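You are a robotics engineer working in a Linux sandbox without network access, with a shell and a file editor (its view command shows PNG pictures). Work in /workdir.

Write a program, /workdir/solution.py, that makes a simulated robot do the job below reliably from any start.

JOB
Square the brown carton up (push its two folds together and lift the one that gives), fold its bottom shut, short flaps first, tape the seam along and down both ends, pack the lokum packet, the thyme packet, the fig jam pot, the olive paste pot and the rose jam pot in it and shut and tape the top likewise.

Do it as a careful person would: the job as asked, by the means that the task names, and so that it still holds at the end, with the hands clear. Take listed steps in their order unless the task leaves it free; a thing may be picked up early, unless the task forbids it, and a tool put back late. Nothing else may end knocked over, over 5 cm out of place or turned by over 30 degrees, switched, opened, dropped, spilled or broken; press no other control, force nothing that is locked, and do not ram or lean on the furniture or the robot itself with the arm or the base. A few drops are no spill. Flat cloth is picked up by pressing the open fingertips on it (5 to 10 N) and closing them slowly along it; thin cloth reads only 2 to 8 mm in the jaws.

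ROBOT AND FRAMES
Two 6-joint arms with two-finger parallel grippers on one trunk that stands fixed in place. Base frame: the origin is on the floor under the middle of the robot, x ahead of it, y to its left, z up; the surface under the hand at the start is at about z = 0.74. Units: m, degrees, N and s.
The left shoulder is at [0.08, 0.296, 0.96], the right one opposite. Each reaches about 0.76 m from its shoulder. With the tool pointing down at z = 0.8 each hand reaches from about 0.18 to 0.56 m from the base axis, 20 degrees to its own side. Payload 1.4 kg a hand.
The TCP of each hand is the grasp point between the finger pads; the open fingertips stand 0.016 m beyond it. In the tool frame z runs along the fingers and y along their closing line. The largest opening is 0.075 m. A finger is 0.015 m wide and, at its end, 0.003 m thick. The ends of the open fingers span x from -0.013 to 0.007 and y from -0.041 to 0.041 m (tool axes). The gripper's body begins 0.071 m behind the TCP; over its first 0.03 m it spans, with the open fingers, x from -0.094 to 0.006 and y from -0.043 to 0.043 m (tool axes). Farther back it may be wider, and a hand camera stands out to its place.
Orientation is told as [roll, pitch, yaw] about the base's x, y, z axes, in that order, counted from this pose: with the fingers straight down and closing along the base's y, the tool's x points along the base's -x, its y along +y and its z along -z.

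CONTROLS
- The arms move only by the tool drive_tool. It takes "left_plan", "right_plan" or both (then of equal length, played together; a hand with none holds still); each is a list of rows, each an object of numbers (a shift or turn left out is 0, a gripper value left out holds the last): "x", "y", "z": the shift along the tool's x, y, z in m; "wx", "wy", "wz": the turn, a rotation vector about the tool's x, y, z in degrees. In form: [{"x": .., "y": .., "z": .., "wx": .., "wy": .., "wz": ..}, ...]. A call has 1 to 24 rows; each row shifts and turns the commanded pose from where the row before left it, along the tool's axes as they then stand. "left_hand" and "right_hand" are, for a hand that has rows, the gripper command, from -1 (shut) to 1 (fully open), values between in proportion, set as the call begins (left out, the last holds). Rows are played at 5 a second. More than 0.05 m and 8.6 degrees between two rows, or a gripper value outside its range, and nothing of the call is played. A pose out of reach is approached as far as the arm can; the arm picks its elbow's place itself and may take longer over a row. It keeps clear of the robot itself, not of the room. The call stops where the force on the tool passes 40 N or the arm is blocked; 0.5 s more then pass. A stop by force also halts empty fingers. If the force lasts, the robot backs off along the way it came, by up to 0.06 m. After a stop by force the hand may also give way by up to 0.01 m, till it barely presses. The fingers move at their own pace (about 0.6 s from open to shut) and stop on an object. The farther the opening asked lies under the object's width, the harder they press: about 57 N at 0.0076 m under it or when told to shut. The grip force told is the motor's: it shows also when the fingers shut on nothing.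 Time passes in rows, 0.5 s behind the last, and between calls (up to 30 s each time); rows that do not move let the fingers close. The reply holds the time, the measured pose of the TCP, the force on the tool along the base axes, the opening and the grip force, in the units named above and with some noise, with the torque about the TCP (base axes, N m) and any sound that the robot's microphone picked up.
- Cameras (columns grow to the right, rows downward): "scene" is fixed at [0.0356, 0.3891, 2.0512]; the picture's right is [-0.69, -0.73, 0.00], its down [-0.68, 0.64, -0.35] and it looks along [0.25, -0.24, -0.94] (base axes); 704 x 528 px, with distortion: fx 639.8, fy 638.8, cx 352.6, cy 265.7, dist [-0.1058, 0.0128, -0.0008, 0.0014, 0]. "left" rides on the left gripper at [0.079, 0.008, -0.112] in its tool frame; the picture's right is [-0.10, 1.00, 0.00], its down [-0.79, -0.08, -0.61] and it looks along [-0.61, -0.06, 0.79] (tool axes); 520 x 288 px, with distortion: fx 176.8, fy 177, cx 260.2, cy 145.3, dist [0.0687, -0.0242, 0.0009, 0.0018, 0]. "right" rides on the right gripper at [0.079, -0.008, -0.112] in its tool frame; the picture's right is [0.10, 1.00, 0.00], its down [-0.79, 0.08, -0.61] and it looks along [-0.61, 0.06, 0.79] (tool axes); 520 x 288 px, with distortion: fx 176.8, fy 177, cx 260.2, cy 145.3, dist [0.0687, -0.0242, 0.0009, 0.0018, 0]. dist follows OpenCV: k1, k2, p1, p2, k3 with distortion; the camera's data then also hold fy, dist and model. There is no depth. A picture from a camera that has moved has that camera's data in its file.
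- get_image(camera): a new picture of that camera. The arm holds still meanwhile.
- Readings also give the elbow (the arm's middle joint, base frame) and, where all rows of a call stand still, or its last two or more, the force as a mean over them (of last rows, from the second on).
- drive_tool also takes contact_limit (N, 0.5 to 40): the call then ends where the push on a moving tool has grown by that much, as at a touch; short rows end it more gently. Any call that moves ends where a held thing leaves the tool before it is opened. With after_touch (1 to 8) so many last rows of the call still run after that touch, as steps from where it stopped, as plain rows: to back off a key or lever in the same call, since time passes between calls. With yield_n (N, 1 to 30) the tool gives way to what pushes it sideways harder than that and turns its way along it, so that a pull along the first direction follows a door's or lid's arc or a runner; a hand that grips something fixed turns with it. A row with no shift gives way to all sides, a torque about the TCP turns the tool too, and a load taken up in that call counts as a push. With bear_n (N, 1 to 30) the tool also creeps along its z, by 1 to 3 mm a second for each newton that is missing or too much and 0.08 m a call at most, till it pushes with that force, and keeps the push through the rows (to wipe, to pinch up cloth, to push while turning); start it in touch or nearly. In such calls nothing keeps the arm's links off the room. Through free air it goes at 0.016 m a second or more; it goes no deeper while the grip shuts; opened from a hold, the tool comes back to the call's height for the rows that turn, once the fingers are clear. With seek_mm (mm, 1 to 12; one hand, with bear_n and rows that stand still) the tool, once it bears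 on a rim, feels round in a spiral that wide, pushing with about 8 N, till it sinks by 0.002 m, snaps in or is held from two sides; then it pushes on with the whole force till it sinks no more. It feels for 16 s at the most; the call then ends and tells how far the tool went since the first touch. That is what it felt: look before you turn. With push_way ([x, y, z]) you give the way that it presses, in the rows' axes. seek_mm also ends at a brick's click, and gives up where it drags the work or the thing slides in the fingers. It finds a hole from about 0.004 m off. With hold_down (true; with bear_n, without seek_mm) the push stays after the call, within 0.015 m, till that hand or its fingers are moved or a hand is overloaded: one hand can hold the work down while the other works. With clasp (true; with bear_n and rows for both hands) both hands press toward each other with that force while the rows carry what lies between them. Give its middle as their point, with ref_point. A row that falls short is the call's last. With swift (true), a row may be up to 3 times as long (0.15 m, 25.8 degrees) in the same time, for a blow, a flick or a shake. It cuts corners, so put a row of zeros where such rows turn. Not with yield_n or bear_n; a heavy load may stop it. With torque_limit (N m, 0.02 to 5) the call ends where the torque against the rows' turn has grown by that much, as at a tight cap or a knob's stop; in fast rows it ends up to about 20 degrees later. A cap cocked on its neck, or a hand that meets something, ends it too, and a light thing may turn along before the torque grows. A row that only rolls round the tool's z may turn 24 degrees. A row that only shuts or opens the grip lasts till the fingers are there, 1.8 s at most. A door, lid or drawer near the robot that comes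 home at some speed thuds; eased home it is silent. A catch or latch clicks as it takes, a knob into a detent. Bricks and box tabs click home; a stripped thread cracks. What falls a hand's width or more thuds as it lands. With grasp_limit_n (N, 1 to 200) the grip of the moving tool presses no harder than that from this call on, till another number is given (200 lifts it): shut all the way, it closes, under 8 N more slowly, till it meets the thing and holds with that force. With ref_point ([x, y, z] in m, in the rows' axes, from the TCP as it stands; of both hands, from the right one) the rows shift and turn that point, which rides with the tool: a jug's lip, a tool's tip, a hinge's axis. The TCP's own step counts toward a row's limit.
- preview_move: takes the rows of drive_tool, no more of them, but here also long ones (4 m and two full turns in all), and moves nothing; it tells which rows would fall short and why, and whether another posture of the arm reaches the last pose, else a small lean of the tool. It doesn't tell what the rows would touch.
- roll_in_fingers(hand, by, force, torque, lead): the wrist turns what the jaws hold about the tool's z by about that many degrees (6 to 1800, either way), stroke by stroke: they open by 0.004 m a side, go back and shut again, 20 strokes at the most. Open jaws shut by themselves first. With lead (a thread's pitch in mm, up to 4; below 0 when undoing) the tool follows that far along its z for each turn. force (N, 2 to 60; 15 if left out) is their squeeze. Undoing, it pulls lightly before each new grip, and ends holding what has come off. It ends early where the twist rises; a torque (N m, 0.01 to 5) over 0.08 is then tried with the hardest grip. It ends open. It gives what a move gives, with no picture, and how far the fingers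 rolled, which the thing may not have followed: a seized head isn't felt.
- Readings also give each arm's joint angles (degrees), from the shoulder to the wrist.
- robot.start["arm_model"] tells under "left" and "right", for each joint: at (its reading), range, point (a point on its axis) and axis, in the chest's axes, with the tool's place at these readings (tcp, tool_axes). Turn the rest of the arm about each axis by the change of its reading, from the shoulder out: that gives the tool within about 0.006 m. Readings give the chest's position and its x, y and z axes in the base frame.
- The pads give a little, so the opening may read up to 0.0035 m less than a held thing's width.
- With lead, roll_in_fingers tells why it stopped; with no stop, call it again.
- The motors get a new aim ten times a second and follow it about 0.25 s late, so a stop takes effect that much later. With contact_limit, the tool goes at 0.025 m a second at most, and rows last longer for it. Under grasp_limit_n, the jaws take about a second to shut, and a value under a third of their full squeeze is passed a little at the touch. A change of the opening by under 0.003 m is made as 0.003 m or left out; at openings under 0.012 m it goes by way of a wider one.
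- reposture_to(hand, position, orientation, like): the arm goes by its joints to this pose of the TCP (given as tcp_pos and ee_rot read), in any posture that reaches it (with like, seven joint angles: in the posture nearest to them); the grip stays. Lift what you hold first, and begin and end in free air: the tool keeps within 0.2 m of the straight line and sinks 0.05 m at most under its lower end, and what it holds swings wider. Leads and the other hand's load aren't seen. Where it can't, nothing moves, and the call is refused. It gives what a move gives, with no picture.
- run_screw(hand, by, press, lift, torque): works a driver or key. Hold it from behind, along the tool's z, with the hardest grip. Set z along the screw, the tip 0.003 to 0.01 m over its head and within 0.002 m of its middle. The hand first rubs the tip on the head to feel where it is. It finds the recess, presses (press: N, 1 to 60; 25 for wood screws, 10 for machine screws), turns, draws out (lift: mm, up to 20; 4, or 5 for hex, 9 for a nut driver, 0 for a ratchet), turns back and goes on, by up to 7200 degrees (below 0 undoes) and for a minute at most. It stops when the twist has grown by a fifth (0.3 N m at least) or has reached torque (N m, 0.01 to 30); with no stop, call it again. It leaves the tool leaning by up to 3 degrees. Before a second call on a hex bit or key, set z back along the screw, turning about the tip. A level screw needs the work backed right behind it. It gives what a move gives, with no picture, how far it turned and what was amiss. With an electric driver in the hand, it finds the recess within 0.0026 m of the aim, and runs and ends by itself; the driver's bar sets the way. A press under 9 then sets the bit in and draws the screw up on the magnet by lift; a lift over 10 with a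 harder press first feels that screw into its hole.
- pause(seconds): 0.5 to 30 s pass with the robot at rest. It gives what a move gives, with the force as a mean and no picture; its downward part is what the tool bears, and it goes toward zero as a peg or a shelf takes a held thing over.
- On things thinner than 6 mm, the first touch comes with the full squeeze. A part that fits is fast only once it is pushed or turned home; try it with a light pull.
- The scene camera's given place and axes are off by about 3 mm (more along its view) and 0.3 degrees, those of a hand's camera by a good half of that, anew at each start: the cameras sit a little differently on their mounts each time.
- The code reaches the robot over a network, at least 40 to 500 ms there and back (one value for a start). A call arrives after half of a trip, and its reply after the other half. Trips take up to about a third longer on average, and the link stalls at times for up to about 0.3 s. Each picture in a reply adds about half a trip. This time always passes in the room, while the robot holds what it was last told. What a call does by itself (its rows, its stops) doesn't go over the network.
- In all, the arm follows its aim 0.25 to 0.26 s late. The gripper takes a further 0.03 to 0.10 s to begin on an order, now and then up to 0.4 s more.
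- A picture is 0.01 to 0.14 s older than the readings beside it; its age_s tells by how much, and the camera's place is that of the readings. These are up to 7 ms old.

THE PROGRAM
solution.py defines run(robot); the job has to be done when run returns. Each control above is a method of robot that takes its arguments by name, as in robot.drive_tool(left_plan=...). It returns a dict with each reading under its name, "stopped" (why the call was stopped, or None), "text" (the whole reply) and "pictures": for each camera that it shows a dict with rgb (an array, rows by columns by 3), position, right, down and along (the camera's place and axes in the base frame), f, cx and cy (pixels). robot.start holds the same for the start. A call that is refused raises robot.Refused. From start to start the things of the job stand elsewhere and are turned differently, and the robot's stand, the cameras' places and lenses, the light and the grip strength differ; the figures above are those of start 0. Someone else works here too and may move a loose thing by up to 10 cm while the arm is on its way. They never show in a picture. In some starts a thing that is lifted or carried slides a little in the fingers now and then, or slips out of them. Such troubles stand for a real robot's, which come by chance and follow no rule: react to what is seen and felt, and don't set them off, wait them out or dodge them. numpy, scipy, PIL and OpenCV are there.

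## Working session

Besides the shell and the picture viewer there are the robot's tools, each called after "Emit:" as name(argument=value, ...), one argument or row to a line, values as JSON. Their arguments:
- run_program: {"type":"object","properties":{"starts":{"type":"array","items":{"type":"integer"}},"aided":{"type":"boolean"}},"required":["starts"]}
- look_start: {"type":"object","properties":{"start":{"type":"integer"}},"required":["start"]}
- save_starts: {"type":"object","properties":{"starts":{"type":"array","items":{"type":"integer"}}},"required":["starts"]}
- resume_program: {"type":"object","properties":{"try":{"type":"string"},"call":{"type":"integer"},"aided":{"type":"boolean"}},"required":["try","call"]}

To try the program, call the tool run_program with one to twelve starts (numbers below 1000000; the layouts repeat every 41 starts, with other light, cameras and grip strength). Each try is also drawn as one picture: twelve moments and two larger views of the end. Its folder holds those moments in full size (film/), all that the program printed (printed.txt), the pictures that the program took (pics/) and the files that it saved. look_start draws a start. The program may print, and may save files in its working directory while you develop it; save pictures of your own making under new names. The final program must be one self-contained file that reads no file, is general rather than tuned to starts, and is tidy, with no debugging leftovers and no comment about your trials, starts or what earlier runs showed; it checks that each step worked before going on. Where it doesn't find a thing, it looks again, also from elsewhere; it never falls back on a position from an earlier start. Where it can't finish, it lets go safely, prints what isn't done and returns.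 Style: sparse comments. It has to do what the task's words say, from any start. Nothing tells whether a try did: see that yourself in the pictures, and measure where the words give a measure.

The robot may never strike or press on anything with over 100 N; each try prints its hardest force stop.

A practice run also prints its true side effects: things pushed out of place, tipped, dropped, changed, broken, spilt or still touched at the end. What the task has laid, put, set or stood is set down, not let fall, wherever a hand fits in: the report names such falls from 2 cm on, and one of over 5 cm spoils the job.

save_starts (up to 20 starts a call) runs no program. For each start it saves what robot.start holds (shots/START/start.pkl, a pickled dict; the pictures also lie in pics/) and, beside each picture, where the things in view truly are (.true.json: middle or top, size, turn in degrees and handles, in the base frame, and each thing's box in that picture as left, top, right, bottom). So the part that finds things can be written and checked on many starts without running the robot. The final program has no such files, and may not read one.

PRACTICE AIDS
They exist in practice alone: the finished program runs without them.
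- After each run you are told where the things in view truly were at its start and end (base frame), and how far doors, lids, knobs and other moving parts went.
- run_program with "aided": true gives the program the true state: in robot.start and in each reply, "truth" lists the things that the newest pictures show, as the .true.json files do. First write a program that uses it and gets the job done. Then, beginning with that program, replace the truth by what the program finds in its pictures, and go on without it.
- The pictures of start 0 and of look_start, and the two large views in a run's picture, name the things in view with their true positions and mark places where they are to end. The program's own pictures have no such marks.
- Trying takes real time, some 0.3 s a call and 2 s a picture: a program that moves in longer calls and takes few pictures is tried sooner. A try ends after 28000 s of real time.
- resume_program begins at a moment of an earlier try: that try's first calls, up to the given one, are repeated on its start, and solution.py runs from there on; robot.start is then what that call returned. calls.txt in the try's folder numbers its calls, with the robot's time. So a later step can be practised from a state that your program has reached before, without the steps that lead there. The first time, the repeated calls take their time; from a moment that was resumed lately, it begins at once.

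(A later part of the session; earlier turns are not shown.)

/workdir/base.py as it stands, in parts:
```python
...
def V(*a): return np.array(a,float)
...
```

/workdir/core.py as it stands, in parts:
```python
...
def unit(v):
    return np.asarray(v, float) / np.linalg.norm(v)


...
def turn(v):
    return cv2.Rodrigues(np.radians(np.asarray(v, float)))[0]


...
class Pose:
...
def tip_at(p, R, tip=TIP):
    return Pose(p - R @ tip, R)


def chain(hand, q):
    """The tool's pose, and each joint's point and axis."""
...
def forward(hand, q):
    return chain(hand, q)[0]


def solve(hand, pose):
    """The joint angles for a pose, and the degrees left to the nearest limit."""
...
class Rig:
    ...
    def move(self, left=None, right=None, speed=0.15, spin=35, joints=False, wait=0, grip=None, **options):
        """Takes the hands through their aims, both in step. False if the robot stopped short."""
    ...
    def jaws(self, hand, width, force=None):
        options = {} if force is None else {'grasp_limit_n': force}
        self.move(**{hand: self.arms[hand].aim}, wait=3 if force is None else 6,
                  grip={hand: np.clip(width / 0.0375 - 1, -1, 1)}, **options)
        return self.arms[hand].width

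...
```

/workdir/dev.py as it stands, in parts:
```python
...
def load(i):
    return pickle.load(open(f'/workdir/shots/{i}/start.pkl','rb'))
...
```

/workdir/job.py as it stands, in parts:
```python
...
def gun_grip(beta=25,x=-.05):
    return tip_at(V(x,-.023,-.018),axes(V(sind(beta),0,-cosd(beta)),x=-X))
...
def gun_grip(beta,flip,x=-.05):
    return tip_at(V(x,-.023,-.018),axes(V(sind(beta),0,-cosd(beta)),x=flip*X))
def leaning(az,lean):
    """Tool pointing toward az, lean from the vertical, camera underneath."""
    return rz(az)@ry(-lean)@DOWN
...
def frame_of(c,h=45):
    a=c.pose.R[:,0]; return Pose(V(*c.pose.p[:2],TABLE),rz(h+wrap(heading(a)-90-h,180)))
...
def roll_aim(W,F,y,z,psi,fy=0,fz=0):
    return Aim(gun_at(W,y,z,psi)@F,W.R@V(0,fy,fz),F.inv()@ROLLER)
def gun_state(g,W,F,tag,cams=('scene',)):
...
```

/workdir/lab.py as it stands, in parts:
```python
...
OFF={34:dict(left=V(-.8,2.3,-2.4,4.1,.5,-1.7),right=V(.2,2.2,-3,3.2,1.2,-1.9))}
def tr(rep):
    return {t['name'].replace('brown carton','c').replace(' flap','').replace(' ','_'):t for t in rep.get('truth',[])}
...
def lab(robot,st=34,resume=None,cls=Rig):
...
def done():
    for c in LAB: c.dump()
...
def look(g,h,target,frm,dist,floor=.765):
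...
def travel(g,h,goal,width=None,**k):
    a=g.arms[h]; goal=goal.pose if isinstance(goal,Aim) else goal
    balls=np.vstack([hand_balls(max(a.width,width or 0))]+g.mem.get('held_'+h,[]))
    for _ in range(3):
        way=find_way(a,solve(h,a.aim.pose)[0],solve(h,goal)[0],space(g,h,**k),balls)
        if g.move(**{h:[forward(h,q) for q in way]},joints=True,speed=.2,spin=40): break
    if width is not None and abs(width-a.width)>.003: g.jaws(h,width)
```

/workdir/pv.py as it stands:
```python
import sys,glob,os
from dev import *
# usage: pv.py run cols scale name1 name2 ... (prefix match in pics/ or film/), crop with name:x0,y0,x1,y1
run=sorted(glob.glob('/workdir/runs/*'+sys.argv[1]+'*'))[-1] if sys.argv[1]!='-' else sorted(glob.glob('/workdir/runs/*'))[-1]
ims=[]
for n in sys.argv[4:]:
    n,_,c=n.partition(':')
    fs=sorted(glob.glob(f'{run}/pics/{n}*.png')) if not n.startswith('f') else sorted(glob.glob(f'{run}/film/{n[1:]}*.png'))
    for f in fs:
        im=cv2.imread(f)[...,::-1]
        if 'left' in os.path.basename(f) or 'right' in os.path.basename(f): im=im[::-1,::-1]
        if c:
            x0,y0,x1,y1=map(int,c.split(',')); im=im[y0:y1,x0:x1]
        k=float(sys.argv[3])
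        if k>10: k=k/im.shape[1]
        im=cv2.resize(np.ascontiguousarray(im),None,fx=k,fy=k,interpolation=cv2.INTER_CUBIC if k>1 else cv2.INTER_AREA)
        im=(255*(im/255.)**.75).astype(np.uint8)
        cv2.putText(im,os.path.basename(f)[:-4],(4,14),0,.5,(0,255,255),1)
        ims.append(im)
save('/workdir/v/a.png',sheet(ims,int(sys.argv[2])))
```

View /workdir/v/a.png

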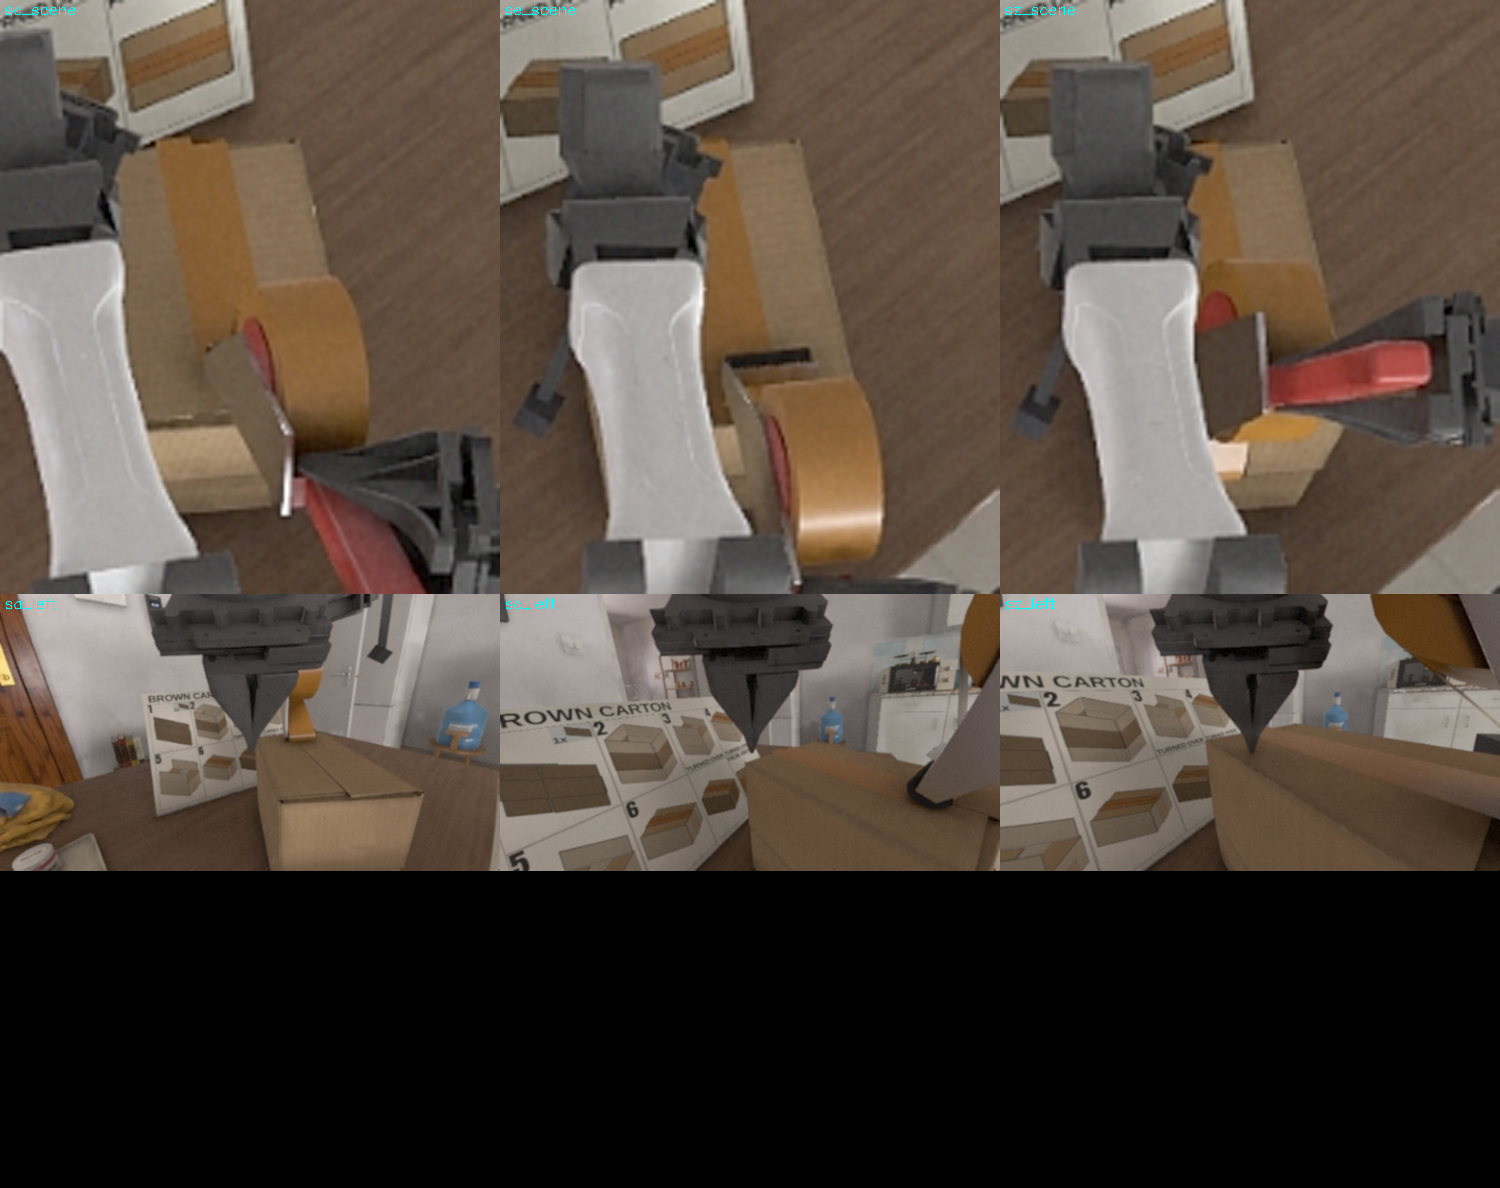

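```bash
cd /workdir; cat >> job.py <<'E'
def track(g,h,aims,extra=None,gain=.8,fmax=9,speed=.04,note=None):
    """Follows the aims; across each aim's force, the error is taken out by more force."""
    arm=g.arms[h]; extra=np.zeros(3) if extra is None else extra
    for aim in aims:
        n=unit(aim.force) if aim.force.any() else np.zeros(3); P=np.eye(3)-np.outer(n,n); extra=P@extra
        g.move(**{h:Aim(aim.pose,aim.force+extra,aim.at)},speed=speed,spin=25)
        pose,points,spins=chain(h,arm.q+arm.offset); J=np.cross(spins,pose@aim.at-points)
        C=P@(J.T@(J/STIFFNESS[:,None])+3e-4*np.eye(3))@P+np.outer(n,n)
        extra=extra+gain*np.linalg.solve(C,P@(aim.pose@aim.at-pose@aim.at)); extra*=min(1,fmax/(np.linalg.norm(extra)+1e-9))
        if note: note(extra)
    return extra
E
cat > solution.py <<'E'
import sys
sys.path.insert(0,'/workdir')
from job import *
def run(robot):
    g=lab(robot,resume=('041',238)); dry=getattr(robot,'dry',0) is True; c=g.mem['carton']; a=g.right
    W=frame_of(c); F=gun_grip(15,1,-.045); top=.1765
    A=lambda *p:roll_aim(W,F,*p)
    H=lambda f,up=0,out=0:Aim(W@tip_at(V(.053+out,-.03,top+up),leaning(-120,40)),(0,0,-f))
    note=lambda e:print('  ',(W.inv()@(a.pose@a.aim.at)*1000).round(0),(W.inv()@(a.aim.pose@a.aim.at)*1000).round(0),(W.R.T@e).round(1))
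    g.move(left=[H(0,.015),H(0),H(16)],speed=.06)
    e=track(g,'right',[A(.075,top+.009,55,0,-6),A(.085,top+.009,58,0,-5),A(.095,top+.009,60,0,-2),A(.11,top+.009,62,0,-.01),A(.125,top+.009,64,0,-.01),A(.128,top-.005,66),A(.126,top-.02,68)],note=note); gun_state(g,W,F,'a')
    e=track(g,'right',[A(.116,top-.03,68,-3),A(.1155,top-.045,68,-5),A(.1155,top-.06,68,-5)],e,note=note); gun_state(g,W,F,'b',['scene','right'])
    for psi in (50,35,20):
        e=track(g,'right',[A(.1155+max(0,40-psi)*.0004,top-.06,psi,-3,0)],e,note=note); gun_state(g,W,F,f'p{psi}')
    e=track(g,'right',[A(.135,top-.06,20),A(.15,top-.06,20),A(.165,top-.05,20)],e,note=note); gun_state(g,W,F,'y',['scene'])
    g.move(right=[A(.17,top-.03,20),A(.17,top+.04,20),A(.05,top+.06,0),A(-.1,top+.06,0)]); 
    g.move(left=[H(0),H(0,.04,.02)]); 
    s,P=look(g,'left',W@V(0,.1,.14),W.R@V(0,1,.35),.17); print(s); g.jaws('left',.075); travel(g,'left',P,gun=False); gun_state(g,W,F,'z',['scene','left'])
    done()
E
python dry.py | grep -v '^ #' | grep -v '^   \['
```

```text
29.866640836467464
dry time 38.5
```

Emit:
resume_program(
  try="041",
  call=238,
  aided=true,
)

```text
refused: try: one of 030_start34, 031_start34, 032_start34, 033_start34, 034_start34, 035_start34, 036_start34, 037_start34, 038_start34, 039_start34, 040_start34, 041_start34
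```

Emit:
resume_program(
  try="041_start34",
  call=238,
  aided=true,
)

```text
start 34: the program ran to its end; ended at 491 s after 32 calls; force stops 0; side effects: w gun is still touched; picture: runs/042_start34/film.png
truly, at the start (base frame, m): brown carton middle [0.444, -0.048, 0.742], turned -100.0 degrees; lokum packet middle [0.545, 0.395, 0.759], turned -77.0 degrees; brown carton inside top [0.4, -0.04, 0.813], turned -100.0 degrees; thyme packet middle [0.571, 0.278, 0.761], turned -77.0 degrees; fig jam pot middle [0.614, 0.441, 0.765], turned -77.0 degrees; olive paste pot middle [0.632, 0.363, 0.765], turned -77.0 degrees; rose jam pot middle [0.649, 0.285, 0.765], turned -77.0 degrees; brown carton left bottom flap middle [0.368, -0.004, 0.748], turned to 0.0 degrees (shut 90.0, open 0.0); brown carton front bottom flap middle [0.359, -0.033, 0.742], turned to 0.0 degrees (shut 90.0, open 0.0); brown carton back bottom flap middle [0.334, -0.171, 0.751], turned to 0.0 degrees (shut 90.0, open 0.0); brown carton left wall middle [0.449, -0.019, 0.748], turned to 2.0 degrees (shut 90.0, open 0.0); brown carton back wall middle [0.419, -0.186, 0.751], turned to 178.0 degrees (shut 90.0, open 0.0); brown carton left top flap middle [0.53, -0.033, 0.748], turned to 0.0 degrees (shut 90.0, open 0.0); brown carton front top flap middle [0.529, -0.063, 0.742], turned to 0.0 degrees (shut 90.0, open 0.0); brown carton back top flap middle [0.504, -0.201, 0.751], turned to 0.0 degrees (shut 90.0, open 0.0)
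truly, at the end (base frame, m): brown carton middle [0.366, -0.196, 0.861], turned -20.0 degrees; lokum packet middle [0.545, 0.395, 0.759], turned -77.0 degrees; brown carton inside top [0.391, -0.129, 0.906], turned -20.0 degrees; thyme packet middle [0.571, 0.278, 0.761], turned -77.0 degrees; fig jam pot middle [0.614, 0.441, 0.765], turned -77.0 degrees; olive paste pot middle [0.632, 0.363, 0.765], turned -77.0 degrees; rose jam pot middle [0.649, 0.285, 0.765], turned -77.0 degrees; red tape gun middle [0.459, -0.156, 1.165], turned -171.0 degrees; brown carton left wall middle [0.299, -0.095, 0.861], turned to 87.2 degrees (shut 90.0, open 0.0); brown carton left bottom flap middle [0.331, -0.108, 0.907], turned to 92.5 degrees (shut 90.0, open 0.0); brown carton back wall middle [0.422, -0.064, 0.861], turned to 92.8 degrees (shut 90.0, open 0.0); brown carton back bottom flap middle [0.41, -0.097, 0.912], turned to 90.3 degrees (shut 90.0, open 0.0); brown carton left top flap middle [0.299, -0.095, 0.779], turned to -0.1 degrees (shut 90.0, open 0.0); brown carton back top flap middle [0.422, -0.064, 0.775], turned to 1.1 degrees (shut 90.0, open 0.0); brown carton front bottom flap middle [0.379, -0.163, 0.912], turned to 90.3 degrees (shut 90.0, open 0.0); brown carton right bottom flap middle [0.457, -0.151, 0.908], turned to 90.0 degrees (shut 90.0, open 0.0)
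truly, parts that move: brown carton left bottom flap turns from 90 (shut) to 0 (open) degrees: 0 at the start, 0 to 92.5 on the way, 92.5 at the end; brown carton front bottom flap turns from 90 (shut) to 0 (open) degrees: 0 at the start, 0 to 90.4 on the way, 90.3 at the end; brown carton back bottom flap turns from 90 (shut) to 0 (open) degrees: 0 at the start, 0 to 90.3 on the way, 90.3 at the end; brown carton left wall turns from 90 (shut) to 0 (open) degrees: 2 at the start, 2 to 87.2 on the way, 87.2 at the end; brown carton back wall turns from 90 (shut) to 0 (open) degrees: 178 at the start, 92.8 to 178 on the way, 92.8 at the end; brown carton left top flap turns from 90 (shut) to 0 (open) degrees: 0 at the start, -0.1 to 0 on the way, -0.1 at the end; brown carton front top flap turns from 90 (shut) to 0 (open) degrees: 0 at the start, 0 to 0 on the way, 0 at the end; brown carton back top flap turns from 90 (shut) to 0 (open) degrees: 0 at the start, 0 to 3.9 on the way, 1.1 at the end
  TXT# 240 heard: rip
   [ -5.  73. 186.] [  0.  75. 186.] [ 0.6 -0.3  0. ]
   [ -4.  85. 187.] [  0.  85. 186.] [ 1.5 -0.9  0. ]
   [  1.  97. 188.] [ -0.  95. 186.] [ 1.6 -1.3  0. ]
   [  0. 112. 187.] [ -0. 110. 186.] [ 1.8 -1.6  0. ]
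   [  0. 127. 188.] [ -0. 125. 186.] [ 2.2 -2.1  0. ]
   [ -0. 128. 176.] [ -0. 128. 171.] [ 2.8 -2.8 -0.9]
   [  2. 127. 157.] [ -0. 126. 157.] [ 2.8 -3.  -1. ]
a #246 roller[  2. 127. 157.] aim[ -0. 126. 157.] F[-0. -0. -2.] L[ 1.  2. 17.] off[-4.  0. -9.] dh[ -7.   1. -12.] box[ -0.   0. 121.] h0 f90 b90 
   [  3. 118. 146.] [ -0. 116. 146.] [ 2.4  0.  -0.9]
  TXT# 249 heard: snap, rip
   [  3. 118. 134.] [ -0. 115. 131.] [ 2.2  0.  -1.2]
   [  2. 118. 119.] [ -0. 115. 117.] [ 2.  -0.  -1.4]
b #250 roller[  2. 118. 119.] aim[ -0. 115. 117.] F[1. 2. 0.] L[ 1.  2. 16.] off[-4.  3. -5.] dh[-7.  2. -8.] box[ -0.  -0. 121.] h0 f90 b90 
   [ -0. 117. 117.] [ -0. 116. 116.] [ 2.   0.  -1.5]
p50 #253 roller[ -0. 117. 117.] aim[ -0. 116. 116.] F[-1.  1. -7.] L[ 1.  2. 17.] off[-5.  5. -8.] dh[ -8.   6. -10.] box[ -0.  -0. 121.] h0 f90 b90 
  TXT# 255 heard: snap
   [  2. 118. 119.] [  0. 118. 116.] [ 2.   0.  -1.7]
p35 #255 roller[  2. 118. 119.] aim[ -0. 118. 117.] F[-0.  3. -8.] L[ 2.  1. 17.] off[-6.  8. -7.] dh[-8.  8. -9.] box[ -0.  -0. 121.] h0 f90 b90 
   [ 13. 122. 132.] [ -0. 124. 116.] [ 1.7  0.  -2.6]
p20 #257 roller[ 13. 122. 132.] aim[ -0. 124. 116.] F[-1.  4. -6.] L[ 1.  2. 18.] off[-5. 10. -4.] dh[-7. 10. -5.] box[ -0.  -0. 121.] h0 f90 b90 
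   [ -0. 145. 117.] [ -0. 135. 116.] [ 3.1 -1.  -4.1]
   [ -1. 153. 119.] [ -0. 150. 116.] [ 4.4 -1.6 -5.5]
   [ -7. 164. 117.] [  0. 165. 126.] [ 3.6 -1.3 -3.9]
y #261 roller[ -7. 164. 117.] aim[  0. 165. 126.] F[-2. -2. -7.] L[ 1.  2. 18.] off[-6.  4. -5.] dh[-7.  5. -6.] box[ -0.  -0. 121.] h0 f90 b90 
29.866640836467464
  STOP# 266 stopped in row 10 (left hand): the arm was blocked; the commanded pose is now the measured one
  TXT# 266 the left forearm leant on something, up to 33 N | stops so far: 1
  STOP# 267 stopped in row 2 (left hand): the arm was blocked; the commanded pose is now the measured one
  TXT# 267 the left forearm leant on something, up to 19 N | stops so far: 2
  TXT# 268 the left forearm leant on something, up to 5 N | stops so far: 2
z #268 roller[-35.  52. 303.] aim[   0. -100.  237.] F[-1. -0. -2.] L[2. 2. 2.] off[-15.  -4.  15.] dh[12.  2. 13.] box[-52.   7. 121.] h12 f90 b90
```

```bash
cd /workdir; python pv.py 042 4 380 sa_scene:380,130,560,340 sb_scene:380,130,560,340 sp50_scene:380,130,560,340 sp35_scene:380,130,560,340 sp20_scene:380,130,560,340 sy_scene:380,130,560,340 sz_scene:340,100,560,340 sz_left sb_right; ls runs/042*/film; sed -n '262,272p' runs/042*/calls.txt
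```

```text
00_436s.png
01_460s.png
02_461s.png
03_461s.png
04_465s.png
05_467s.png
06_469s.png
07_471s.png
08_475s.png
09_475s.png
10_491s.png
11_491s.png
262 474.5 s get_image
263 478.8 s drive_tool
264 481.0 s drive_tool
265 482.9 s drive_tool
266 485.4 s drive_tool
267 486.4 s drive_tool
268 490.6 s drive_tool
269 490.6 s get_image
270 490.8 s get_image
```

View /workdir/v/a.png

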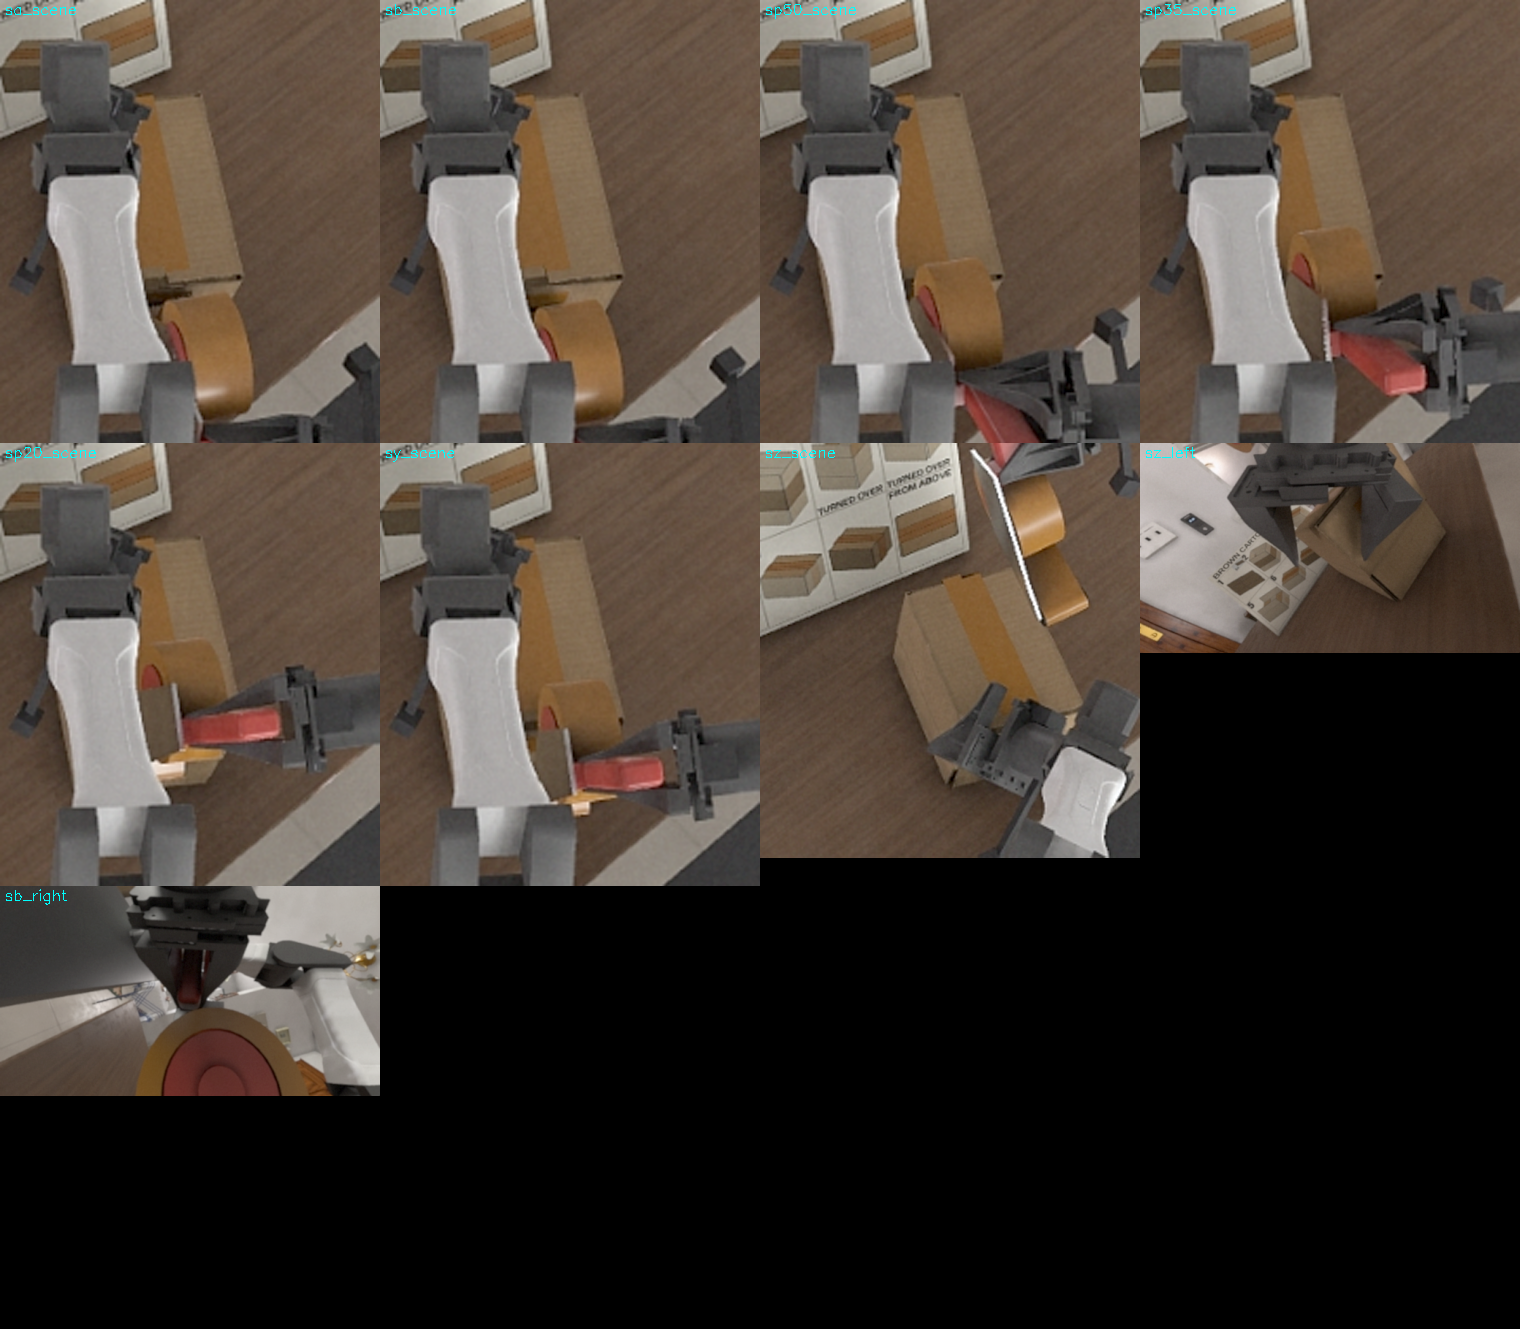

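```bash
cd /workdir; python pv.py 042 2 760 sz_left:200,0,460,210 sa_scene:430,220,530,290 sb_scene:430,220,530,290 sz_scene:420,140,540,300; python -c "
import cv2; im=cv2.imread('/workdir/runs/042_start34/film.png'); print(im.shape); h=im.shape[0]; cv2.imwrite('/workdir/v/b.png',im[int(h*.55):])"
```

```text
(1000, 1280, 3)
```

View /workdir/v/a.png

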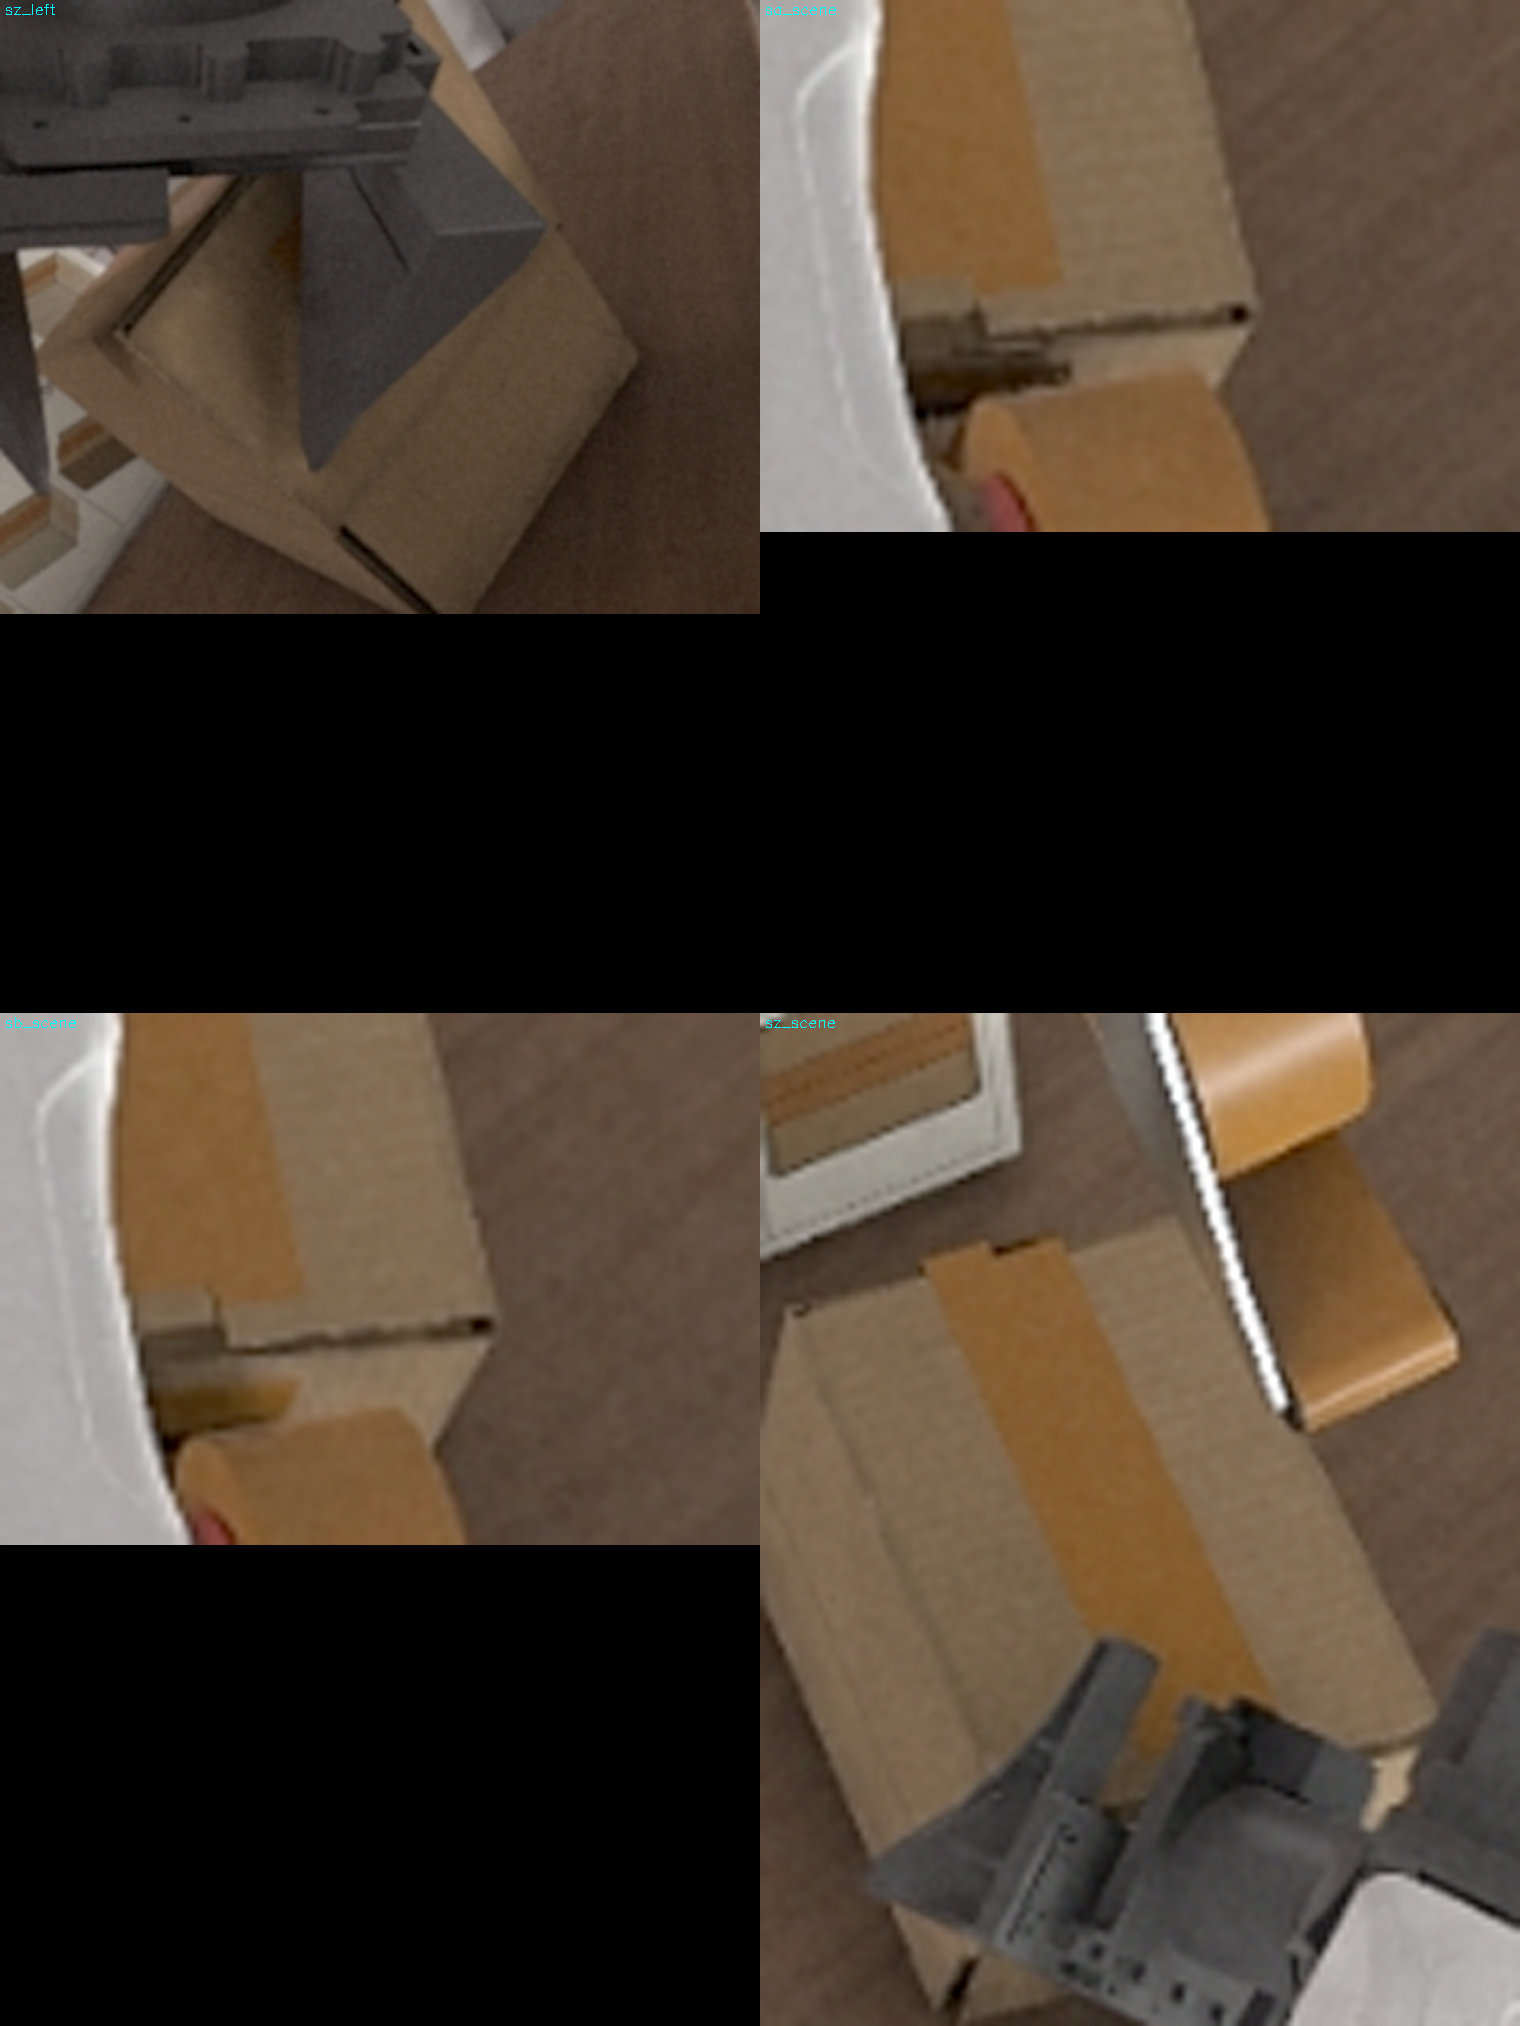

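View /workdir/v/b.png

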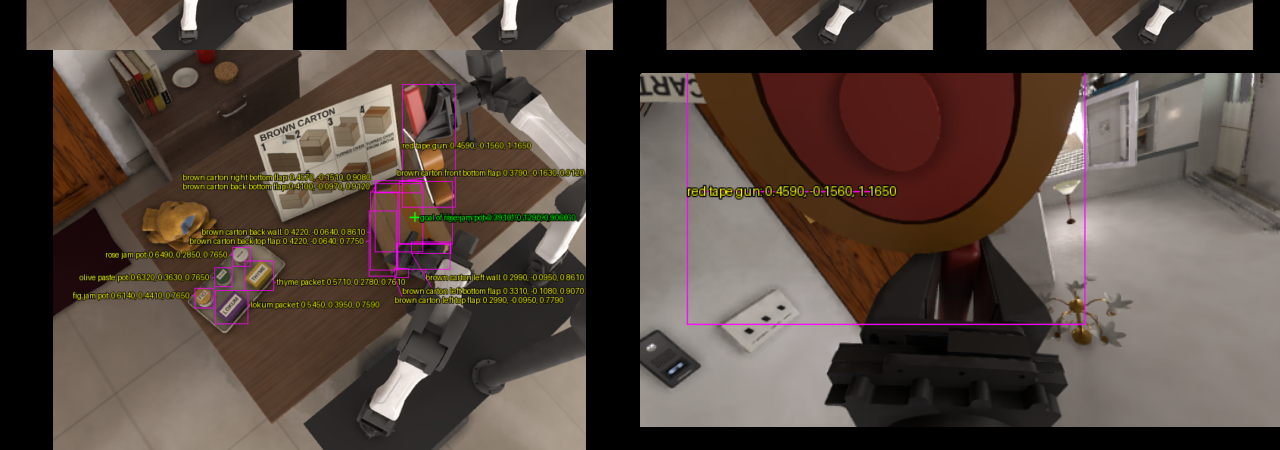

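```bash
cd /workdir; cat runs/040*/printed.txt; sed -n '4,30p' runs/040*/solution.py; ls runs/040*/pics | head -40
```

```text
a #211 roller[   0. -142.  198.] aim[   0. -145.  196.] F[ -4.  11. -10.] L[-1.  1. 17.] off[ 1.  7. 12.] dh[-1.  7. 11.] box[  0.  -0. 121.] h-0 f90 b90 
b #214 roller[  -0. -138.  125.] aim[   0. -140.  122.] F[ 1. -1. -1.] L[-1. -0. 17.] off[ 2.  7. 13.] dh[ 0.  7. 12.] box[  0.  -0. 121.] h-0 f90 b90 
  TXT# 216 heard: rip
c #216 roller[   0. -113.  121.] aim[  -0. -115.  122.] F[  2. -11.  -3.] L[-1.  0. 18.] off[-0.  3. 13.] dh[-4.  4. 12.] box[  0.  -0. 121.] h-0 f90 b90 
  TXT# 218 heard: rip
d #218 roller[  -3. -113.  141.] aim[  -0. -115.  146.] F[-1. -2. -8.] L[ 0.  1. 18.] off[-2.  4. 12.] dh[-3.  4. 11.] box[  0.  -0. 121.] h-0 f90 b90 
  TXT# 220 heard: rip
e #220 roller[ -3. -65. 175.] aim[   0. -115.  173.] F[-0.  0. -5.] L[-1.  0. 16.] off[-0.  6. 11.] dh[-3.  5. 11.] box[ -0.  -0. 121.] h-0 f90 b90 
  TXT# 223 heard: rip
f #223 roller[ -8. -84. 176.] aim[  -0. -100.  189.] F[ 3. -7.  3.] L[ 0.  0. 17.] off[-1.  9.  9.] dh[-4.  9.  8.] box[ -0.  -0. 121.] h-0 f90 b90 
  TXT# 226 heard: rip, rip
g #226 roller[ -7. -62. 180.] aim[ -0. -65. 188.] F[ 2. -4.  3.] L[ 1.  0. 17.] off[-2. 10.  4.] dh[-5. 10.  4.] box[ -0.  -0. 121.] h-0 f90 b90 
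def run(robot):
    g=lab(robot,resume=('039',210)); dry=getattr(robot,'dry',0) is True; c=g.mem['carton']; a=g.right
    W=frame_of(c); F=gun_grip(15,1,-.045); top=.1765
    A=lambda *p:roll_aim(W,F,*p)
    travel(g,'right',A(-.145,top+.02,-5),gun=False); gun_state(g,W,F,'a',['scene','left'])
    g.move(right=A(-.14,top-.055,-10),speed=.08); gun_state(g,W,F,'b')
    g.move(right=[A(-.1155,top-.055,-10),A(-.1155,top-.055,-10,4)],speed=.04,wait=2); gun_state(g,W,F,'c')
    g.move(right=A(-.1155,top-.03,-8,4),speed=.03); gun_state(g,W,F,'d')
    g.move(right=A(-.1155,top-.004,-5,4),speed=.03); gun_state(g,W,F,'e',['scene','left'])
    g.move(right=[A(-.112,top+.008,0,2,-2),A(-.10,top+.012,5,0,-5)],speed=.03); gun_state(g,W,F,'f',['scene','left'])
    g.move(right=A(-.065,top+.012,15,0,-6),speed=.03); gun_state(g,W,F,'g',['scene','left'])
    done()
260_left.json
260_left.png
262_scene.json
262_scene.png
263_left.json
263_left.png
265_scene.json
265_scene.png
267_scene.json
267_scene.png
269_scene.json
269_scene.png
271_scene.json
271_scene.png
272_left.json
272_left.png
274_scene.json
274_scene.png
275_left.json
275_left.png
277_scene.json
277_scene.png
278_left.json
278_left.png
sa_left.pkl
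sa_left.png
sa_scene.pkl
sa_scene.png
sb_scene.pkl
sb_scene.png
sc_scene.pkl
sc_scene.png
sd_scene.pkl
sd_scene.png
se_left.pkl
se_left.png
se_scene.pkl
se_scene.png
sf_left.pkl
sf_left.png
```

```bash
cd /workdir; cat > t.py <<'E'
from job import *
D=[]
for f in sorted(glob.glob('runs/03[5-9]*/pics/s*_scene.pkl')+glob.glob('runs/04*/pics/s*_scene.pkl')):
    r=pickle.load(open(f,'rb')); t=tr(r).get('red_tape_gun')
    if t and r['width']['right']<.03 and r['width']['right']>.015: D.append((f[5:8]+f.split('/s')[-1][:-10],r['q']['right'],V(*t['centre']),V(*t['handles'][0]))); last=t
print(last)
D=[d for d in D if d[0][:3]>='039']
F=gun_grip(15,1,-.045); d0=OFF[34]['right']
def res(x,w=1):
    out=[]
    for n,q,c,h in D:
        P=forward('right',q+x[:6]); G=P@F.inv()@Pose(x[6:9]/1000,turn(x[9:12])); out+=[(c-G.p)*1000,(h-G@V(-.094,-.0166,0))*1000]
    return np.r_[np.ravel(out),(x[:6]-d0)*w,x[6:9]*.1,x[9:]*.3]
for w in (100,1,.1):
    s=least_squares(res,np.r_[d0,np.zeros(6)],args=(w,)); print(w,s.x.round(1),np.sqrt(np.mean(s.fun[:-12]**2)))
for d,e in zip(D,s.fun[:-12].reshape(-1,6)): print(d[0],d[1].round(0),e.round(0))
E
python t.py; cat truecam.py | head -30
```

```text
{'name': 'red tape gun', 'centre': [0.458, -0.156, 1.165], 'size': [0.307, 0.125, 0.058], 'yaw': -171.0, 'tilt': 77, 'foot_top_z': [0.998, 1.333], 'handles': [[0.488, -0.143, 1.255]]}
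100 [ 0.2  2.2 -3.   3.2  1.2 -1.9 -3.2 -8.   3.2 -0.1  0.7  0.8] 4.027888863947127
1 [-0.3  0.6 -0.3  1.9  0.9 -1.9 -8.9 -6.8 -3.8 -0.1  0.7  0.9] 3.2008191047499785
0.1 [-0.4  0.6 -0.2  1.7  0.8 -2.  -8.9 -6.8 -3.8 -0.1  0.6  0.8] 3.2003208022081466
039g0 [-50.  39.  83.  60.  74.  78.] [9. 6. 3. 9. 6. 2.]
039g1 [-28. -24. 138.  -6.  42. -14.] [ 2.  3. -1.  1.  1. -1.]
039h [-28. -24. 138.  -6.  42. -14.] [ 1.  4. -1.  2.  1. -0.]
040a [ -3.  27.  66.  25.  30. -19.] [2. 3. 3. 3. 1. 3.]
040b [ -4.  30.  78.  11.  28. -16.] [3. 4. 3. 4. 2. 3.]
040c [ -2.  26.  86.   6.  28. -14.] [ 6. -0.  4.  6. -2.  3.]
040d [ -2.  24.  84.  11.  30. -16.] [ 4. -1.  3.  6. -2.  3.]
040e [  0.  20.  82.  18.  29. -13.] [ 3.  0.  3.  4. -1.  2.]
040f [  4.   8.  94.  12.  38. -21.] [ 1.  1.  3.  2. -1.  3.]
040g [ 12.  -7. 111.   4.  49. -26.] [ 1. -0.  2.  2. -2.  3.]
041a [ 12.  -7. 111.   4.  49. -26.] [ 1. -0.  2.  2. -1.  3.]
041b [ 38. -26. 136. -10.  79. -37.] [ 1. -1.  1.  1. -2.  0.]
041c [ 77. -23. 148. -28. 120. -50.] [ 2. -2. -0.  1. -3. -2.]
041d [ 91.  -4. 153. -55. 139. -67.] [ 2.  1. -2. -0. -2. -3.]
041e [ 91.   8. 156. -74. 140. -76.] [-0.  2.  0. -1. -0. -4.]
041p15 [ 46. -29. 143. -25.  86. -23.] [-1.  0. -0. -2. -0. -1.]
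041p30 [ 62. -28. 148. -31. 107. -36.] [ 1. -1. -1. -1. -1. -3.]
041p45 [ 76. -20. 153. -42. 125. -52.] [-0.  0.  0. -2. -1. -3.]
041z [ 52. -29. 145. -23.  89. -16.] [ 2. -3. -2.  1. -4. -2.]
042a [ 95.   0. 151. -54. 138. -61.] [ 1. -0. -2.  0. -2. -5.]
042b [ 93.   9. 156. -68. 136. -61.] [-1.  2. -2. -1. -1. -3.]
042p20 [ 54. -28. 145. -18.  90. -19.] [-3.  1. -3. -3. -1. -3.]
042p35 [ 70. -25. 150. -26. 109. -30.] [-2. -1. -3. -2. -2. -4.]
042p50 [ 83. -14. 154. -41. 124. -43.] [-1.  1. -3. -2. -2. -4.]
042y [ 65. -28. 144. -13. 100. -16.] [ 0. -3. -3.  0. -3. -3.]
042z [ 1. 10. 73. 37. 20. -4.] [ -1. -16.   7.  12.  11.   4.]
from dev import *
from base import *
from scipy.optimize import least_squares
def corners(t):
    s=np.array(t['size'])/2; R=rz(t['yaw'])
    return np.array([t['centre']+R@(s*V(a,b,c)) for a in(-1,1) for b in(-1,1) for c in(-1,1)])
def solve(p,things):
    th=[t for t in things if 'box' in t and 'size' in t and 'centre' in t and t.get('tilt',0)==0 and any(w in t['name'] for w in('packet','pot','tray','brown carton'))]
    if len(th)<4: return None
    C=np.column_stack([p['right'],p['down'],p['along']])
    def cam(x):
        D=rv(x[:3])@C; q=dict(p); q.update(right=D[:,0],down=D[:,1],along=D[:,2],position=p['position']+x[3:]/1000); return q
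    def res(x):
        q=cam(x); r=[]
        for t in th:
            uv=proj(q,corners(t)); r+=list(np.nan_to_num(np.r_[uv.min(0),uv.max(0)]-t['box']))
        return np.r_[r,x[3:]*.03]
    s=least_squares(res,np.zeros(6),loss='soft_l1')
    return s.x,np.median(np.abs(s.fun)),len(th),np.median(np.abs(res(np.zeros(6))))
if __name__=='__main__':
  for i in range(20):
    s=load(i)
    for c in ['scene','left','right']:
        r=solve(s['pictures'][c],json.load(open(f'shots/{i}/pics/000_{c}.true.json'))['things'])
        if r and (c!='scene' or i<3): print(i,c,r[0].round(1),np.round(r[1:],2))
```

```bash
cd /workdir; cat >> t.py <<'E'
print('----')
D=D[:-1]
def grav(q,load):
    P,pts,sp=chain('right',q); tq=np.zeros(6)
    for m,c,n in ((1.0,(pts[1]+pts[2])/2,2),(1.0,(pts[2]+pts[3])/2,3),(.4,(pts[3]+pts[4])/2,4),(.8,P@V(-.044,0,-.11),6),(load,P@F.inv()@V(.02,-.005,0),6)):
        tq[:n]+=(np.cross(sp,c-pts)@V(0,0,-9.81*m))[:n]
    return tq
TQ=[grav(q,0 if n=='039g0' else .46) for n,q,c,h in D]
def res(x,w,mode):
    out=[]
    for (n,q,c,h),tq in zip(D,TQ):
        e=x[12:18]*(tq if mode==0 else np.tanh(tq/.1))
        P=forward('right',q+x[:6]+e); G=P@F.inv()@Pose(x[6:9]/1000,turn(x[9:12])); out+=[(c-G.p)*1000,(h-G@V(-.094,-.0166,0))*1000]
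    return np.r_[np.ravel(out),(x[:6]-d0)*w,x[6:9]*.5,x[9:12]*.5,x[12:]*.5]
for mode in (1,0):
  s=least_squares(res,np.r_[d0,np.zeros(12)],args=(.3,mode)); print(s.x.round(1),np.sqrt(np.mean(s.fun[:-18]**2)))
for d,e,t in zip(D,s.fun[:-18].reshape(-1,6),TQ): print(d[0],t.round(1),e.round(0))
E
python t.py | sed -n '/----/,$p'; python - <<'E'
import pickle
d=pickle.load(open('/workdir/poseerr.pkl','rb')); print(type(d),len(d)); print(d[0] if isinstance(d,list) else list(d)[:5])
E
```

```text
----
[-0.2  1.  -1.3  1.9  1.  -1.9 -8.1 -3.9 -4.1 -0.3  1.5  2.4 -0.  -0.4  0.6  0.6 -0.1  2.1] 2.5111115118472407
[ 0.2  1.   2.3  0.   0.6 -1.3 -4.6 -2.4 -3.3 -0.3  1.5  1.3  0.  -0.1 -0.6  2.2  3.5 -0.1] 1.8838930442397954
039g0 [ 0.   8.3  4.  -0.   0.1  0. ] [ 3.  2.  3.  2.  2. -0.]
039g1 [0.  3.8 7.1 1.8 0.3 0.1] [1. 5. 1. 0. 3. 1.]
039h [0.  3.8 7.1 1.8 0.3 0.1] [1. 5. 1. 1. 3. 1.]
040a [ 0.  10.4  6.7  1.5  0.4  0. ] [ 2.  2. -0.  3.  0.  0.]
040b [ 0.  10.8  6.7  1.4  0.5 -0. ] [-1.  3.  0.  2.  2. -0.]
040c [ 0.  10.3  6.7  1.4  0.5 -0. ] [ 3. -1.  1.  3. -3.  1.]
040d [ 0.  10.1  6.8  1.4  0.5  0. ] [ 2. -2.  1.  4. -3.  0.]
040e [ 0.   9.5  6.7  1.4  0.5 -0. ] [ 1.  0.  1.  3. -1.  0.]
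040f [0.  8.2 7.  1.7 0.3 0.1] [ 1.  1.  1.  2. -1.  1.]
040g [0.  6.4 7.3 2.  0.2 0.2] [ 1.  0.  1.  2. -1.  1.]
041a [0.  6.4 7.3 2.  0.2 0.2] [ 1.  0.  1.  2. -0.  1.]
041b [ 0.   4.   7.6  2.3 -0.   0.3] [ 1. -1.  2.  1. -1.  0.]
041c [ 0.   3.7  6.9  1.9 -0.1  0.4] [ 2. -4. -2.  2. -3. -4.]
041d [ 0.   4.7  5.2  1.5 -0.1  0.5] [ 1. -0. -3.  1. -0. -3.]
041e [ 0.   5.3  4.1  1.5 -0.   0.5] [-1.  3.  2.  0.  3. -2.]
041p15 [0.  3.6 7.6 2.3 0.  0.3] [-1. -0.  3. -3. -0.  1.]
041p30 [0.  3.4 7.3 2.2 0.  0.4] [-1. -2.  0. -3. -0. -2.]
041p45 [ 0.   3.7  6.5  1.8 -0.   0.4] [-2. -1. -0. -2. -1. -3.]
041z [ 0.   3.5  7.5  2.3 -0.   0.2] [ 2. -3.  2.  1. -4.  1.]
042a [ 0.   5.2  5.1  1.5 -0.1  0.5] [ 1. -2. -2.  2. -0. -4.]
042b [ 0.   5.4  4.2  1.6 -0.1  0.5] [-1.  3.  2. -0.  3.  1.]
042p20 [ 0.   3.6  7.4  2.2 -0.   0.2] [-2.  1. -0. -2. -0. -0.]
042p35 [ 0.   3.6  7.   2.1 -0.1  0.3] [-2. -1. -1. -1. -2. -2.]
042p50 [ 0.   4.1  6.1  1.8 -0.2  0.4] [-1. -1. -1. -1. -1. -2.]
042y [ 0.   3.5  7.3  2.1 -0.1  0.2] [ 1. -3. -2.  2. -2. -1.]
<class 'list'> 60
{'st': 34, 'h': 'left', 'j': [46.5, 25.1, 0.0, 109.5, 8.5, 86.2, 68.7], 'x': array([ 1.39264384, 17.8354274 , -7.35401494, 44.2146383 , 13.29068044,
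       91.87270935]), 'dt': array([0.01205421, 0.0028143 , 0.06037444]), 'n': np.int64(92), 'e': np.float64(0.28348735623225707), 'sd': array([0.85124926, 1.43546288, 0.65550801, 6.34985465, 5.92348338,
       7.74623372]), 'cmd': (array([ 0.35194572, -0.08442405,  0.87547551]), array([[-0.89498982, -0.23639054,  0.37830243],
       [-0.41011282,  0.76966917, -0.48930241],
       [-0.17550125, -0.59306735, -0.78579287]])), 'p': array([ 0.3515, -0.0828,  0.8707]), 'R': array([[-0.89978382, -0.23994323,  0.36443975],
       [-0.40249275,  0.7789376 , -0.48089063],
       [-0.16848938, -0.57938196, -0.79745086]])}
```

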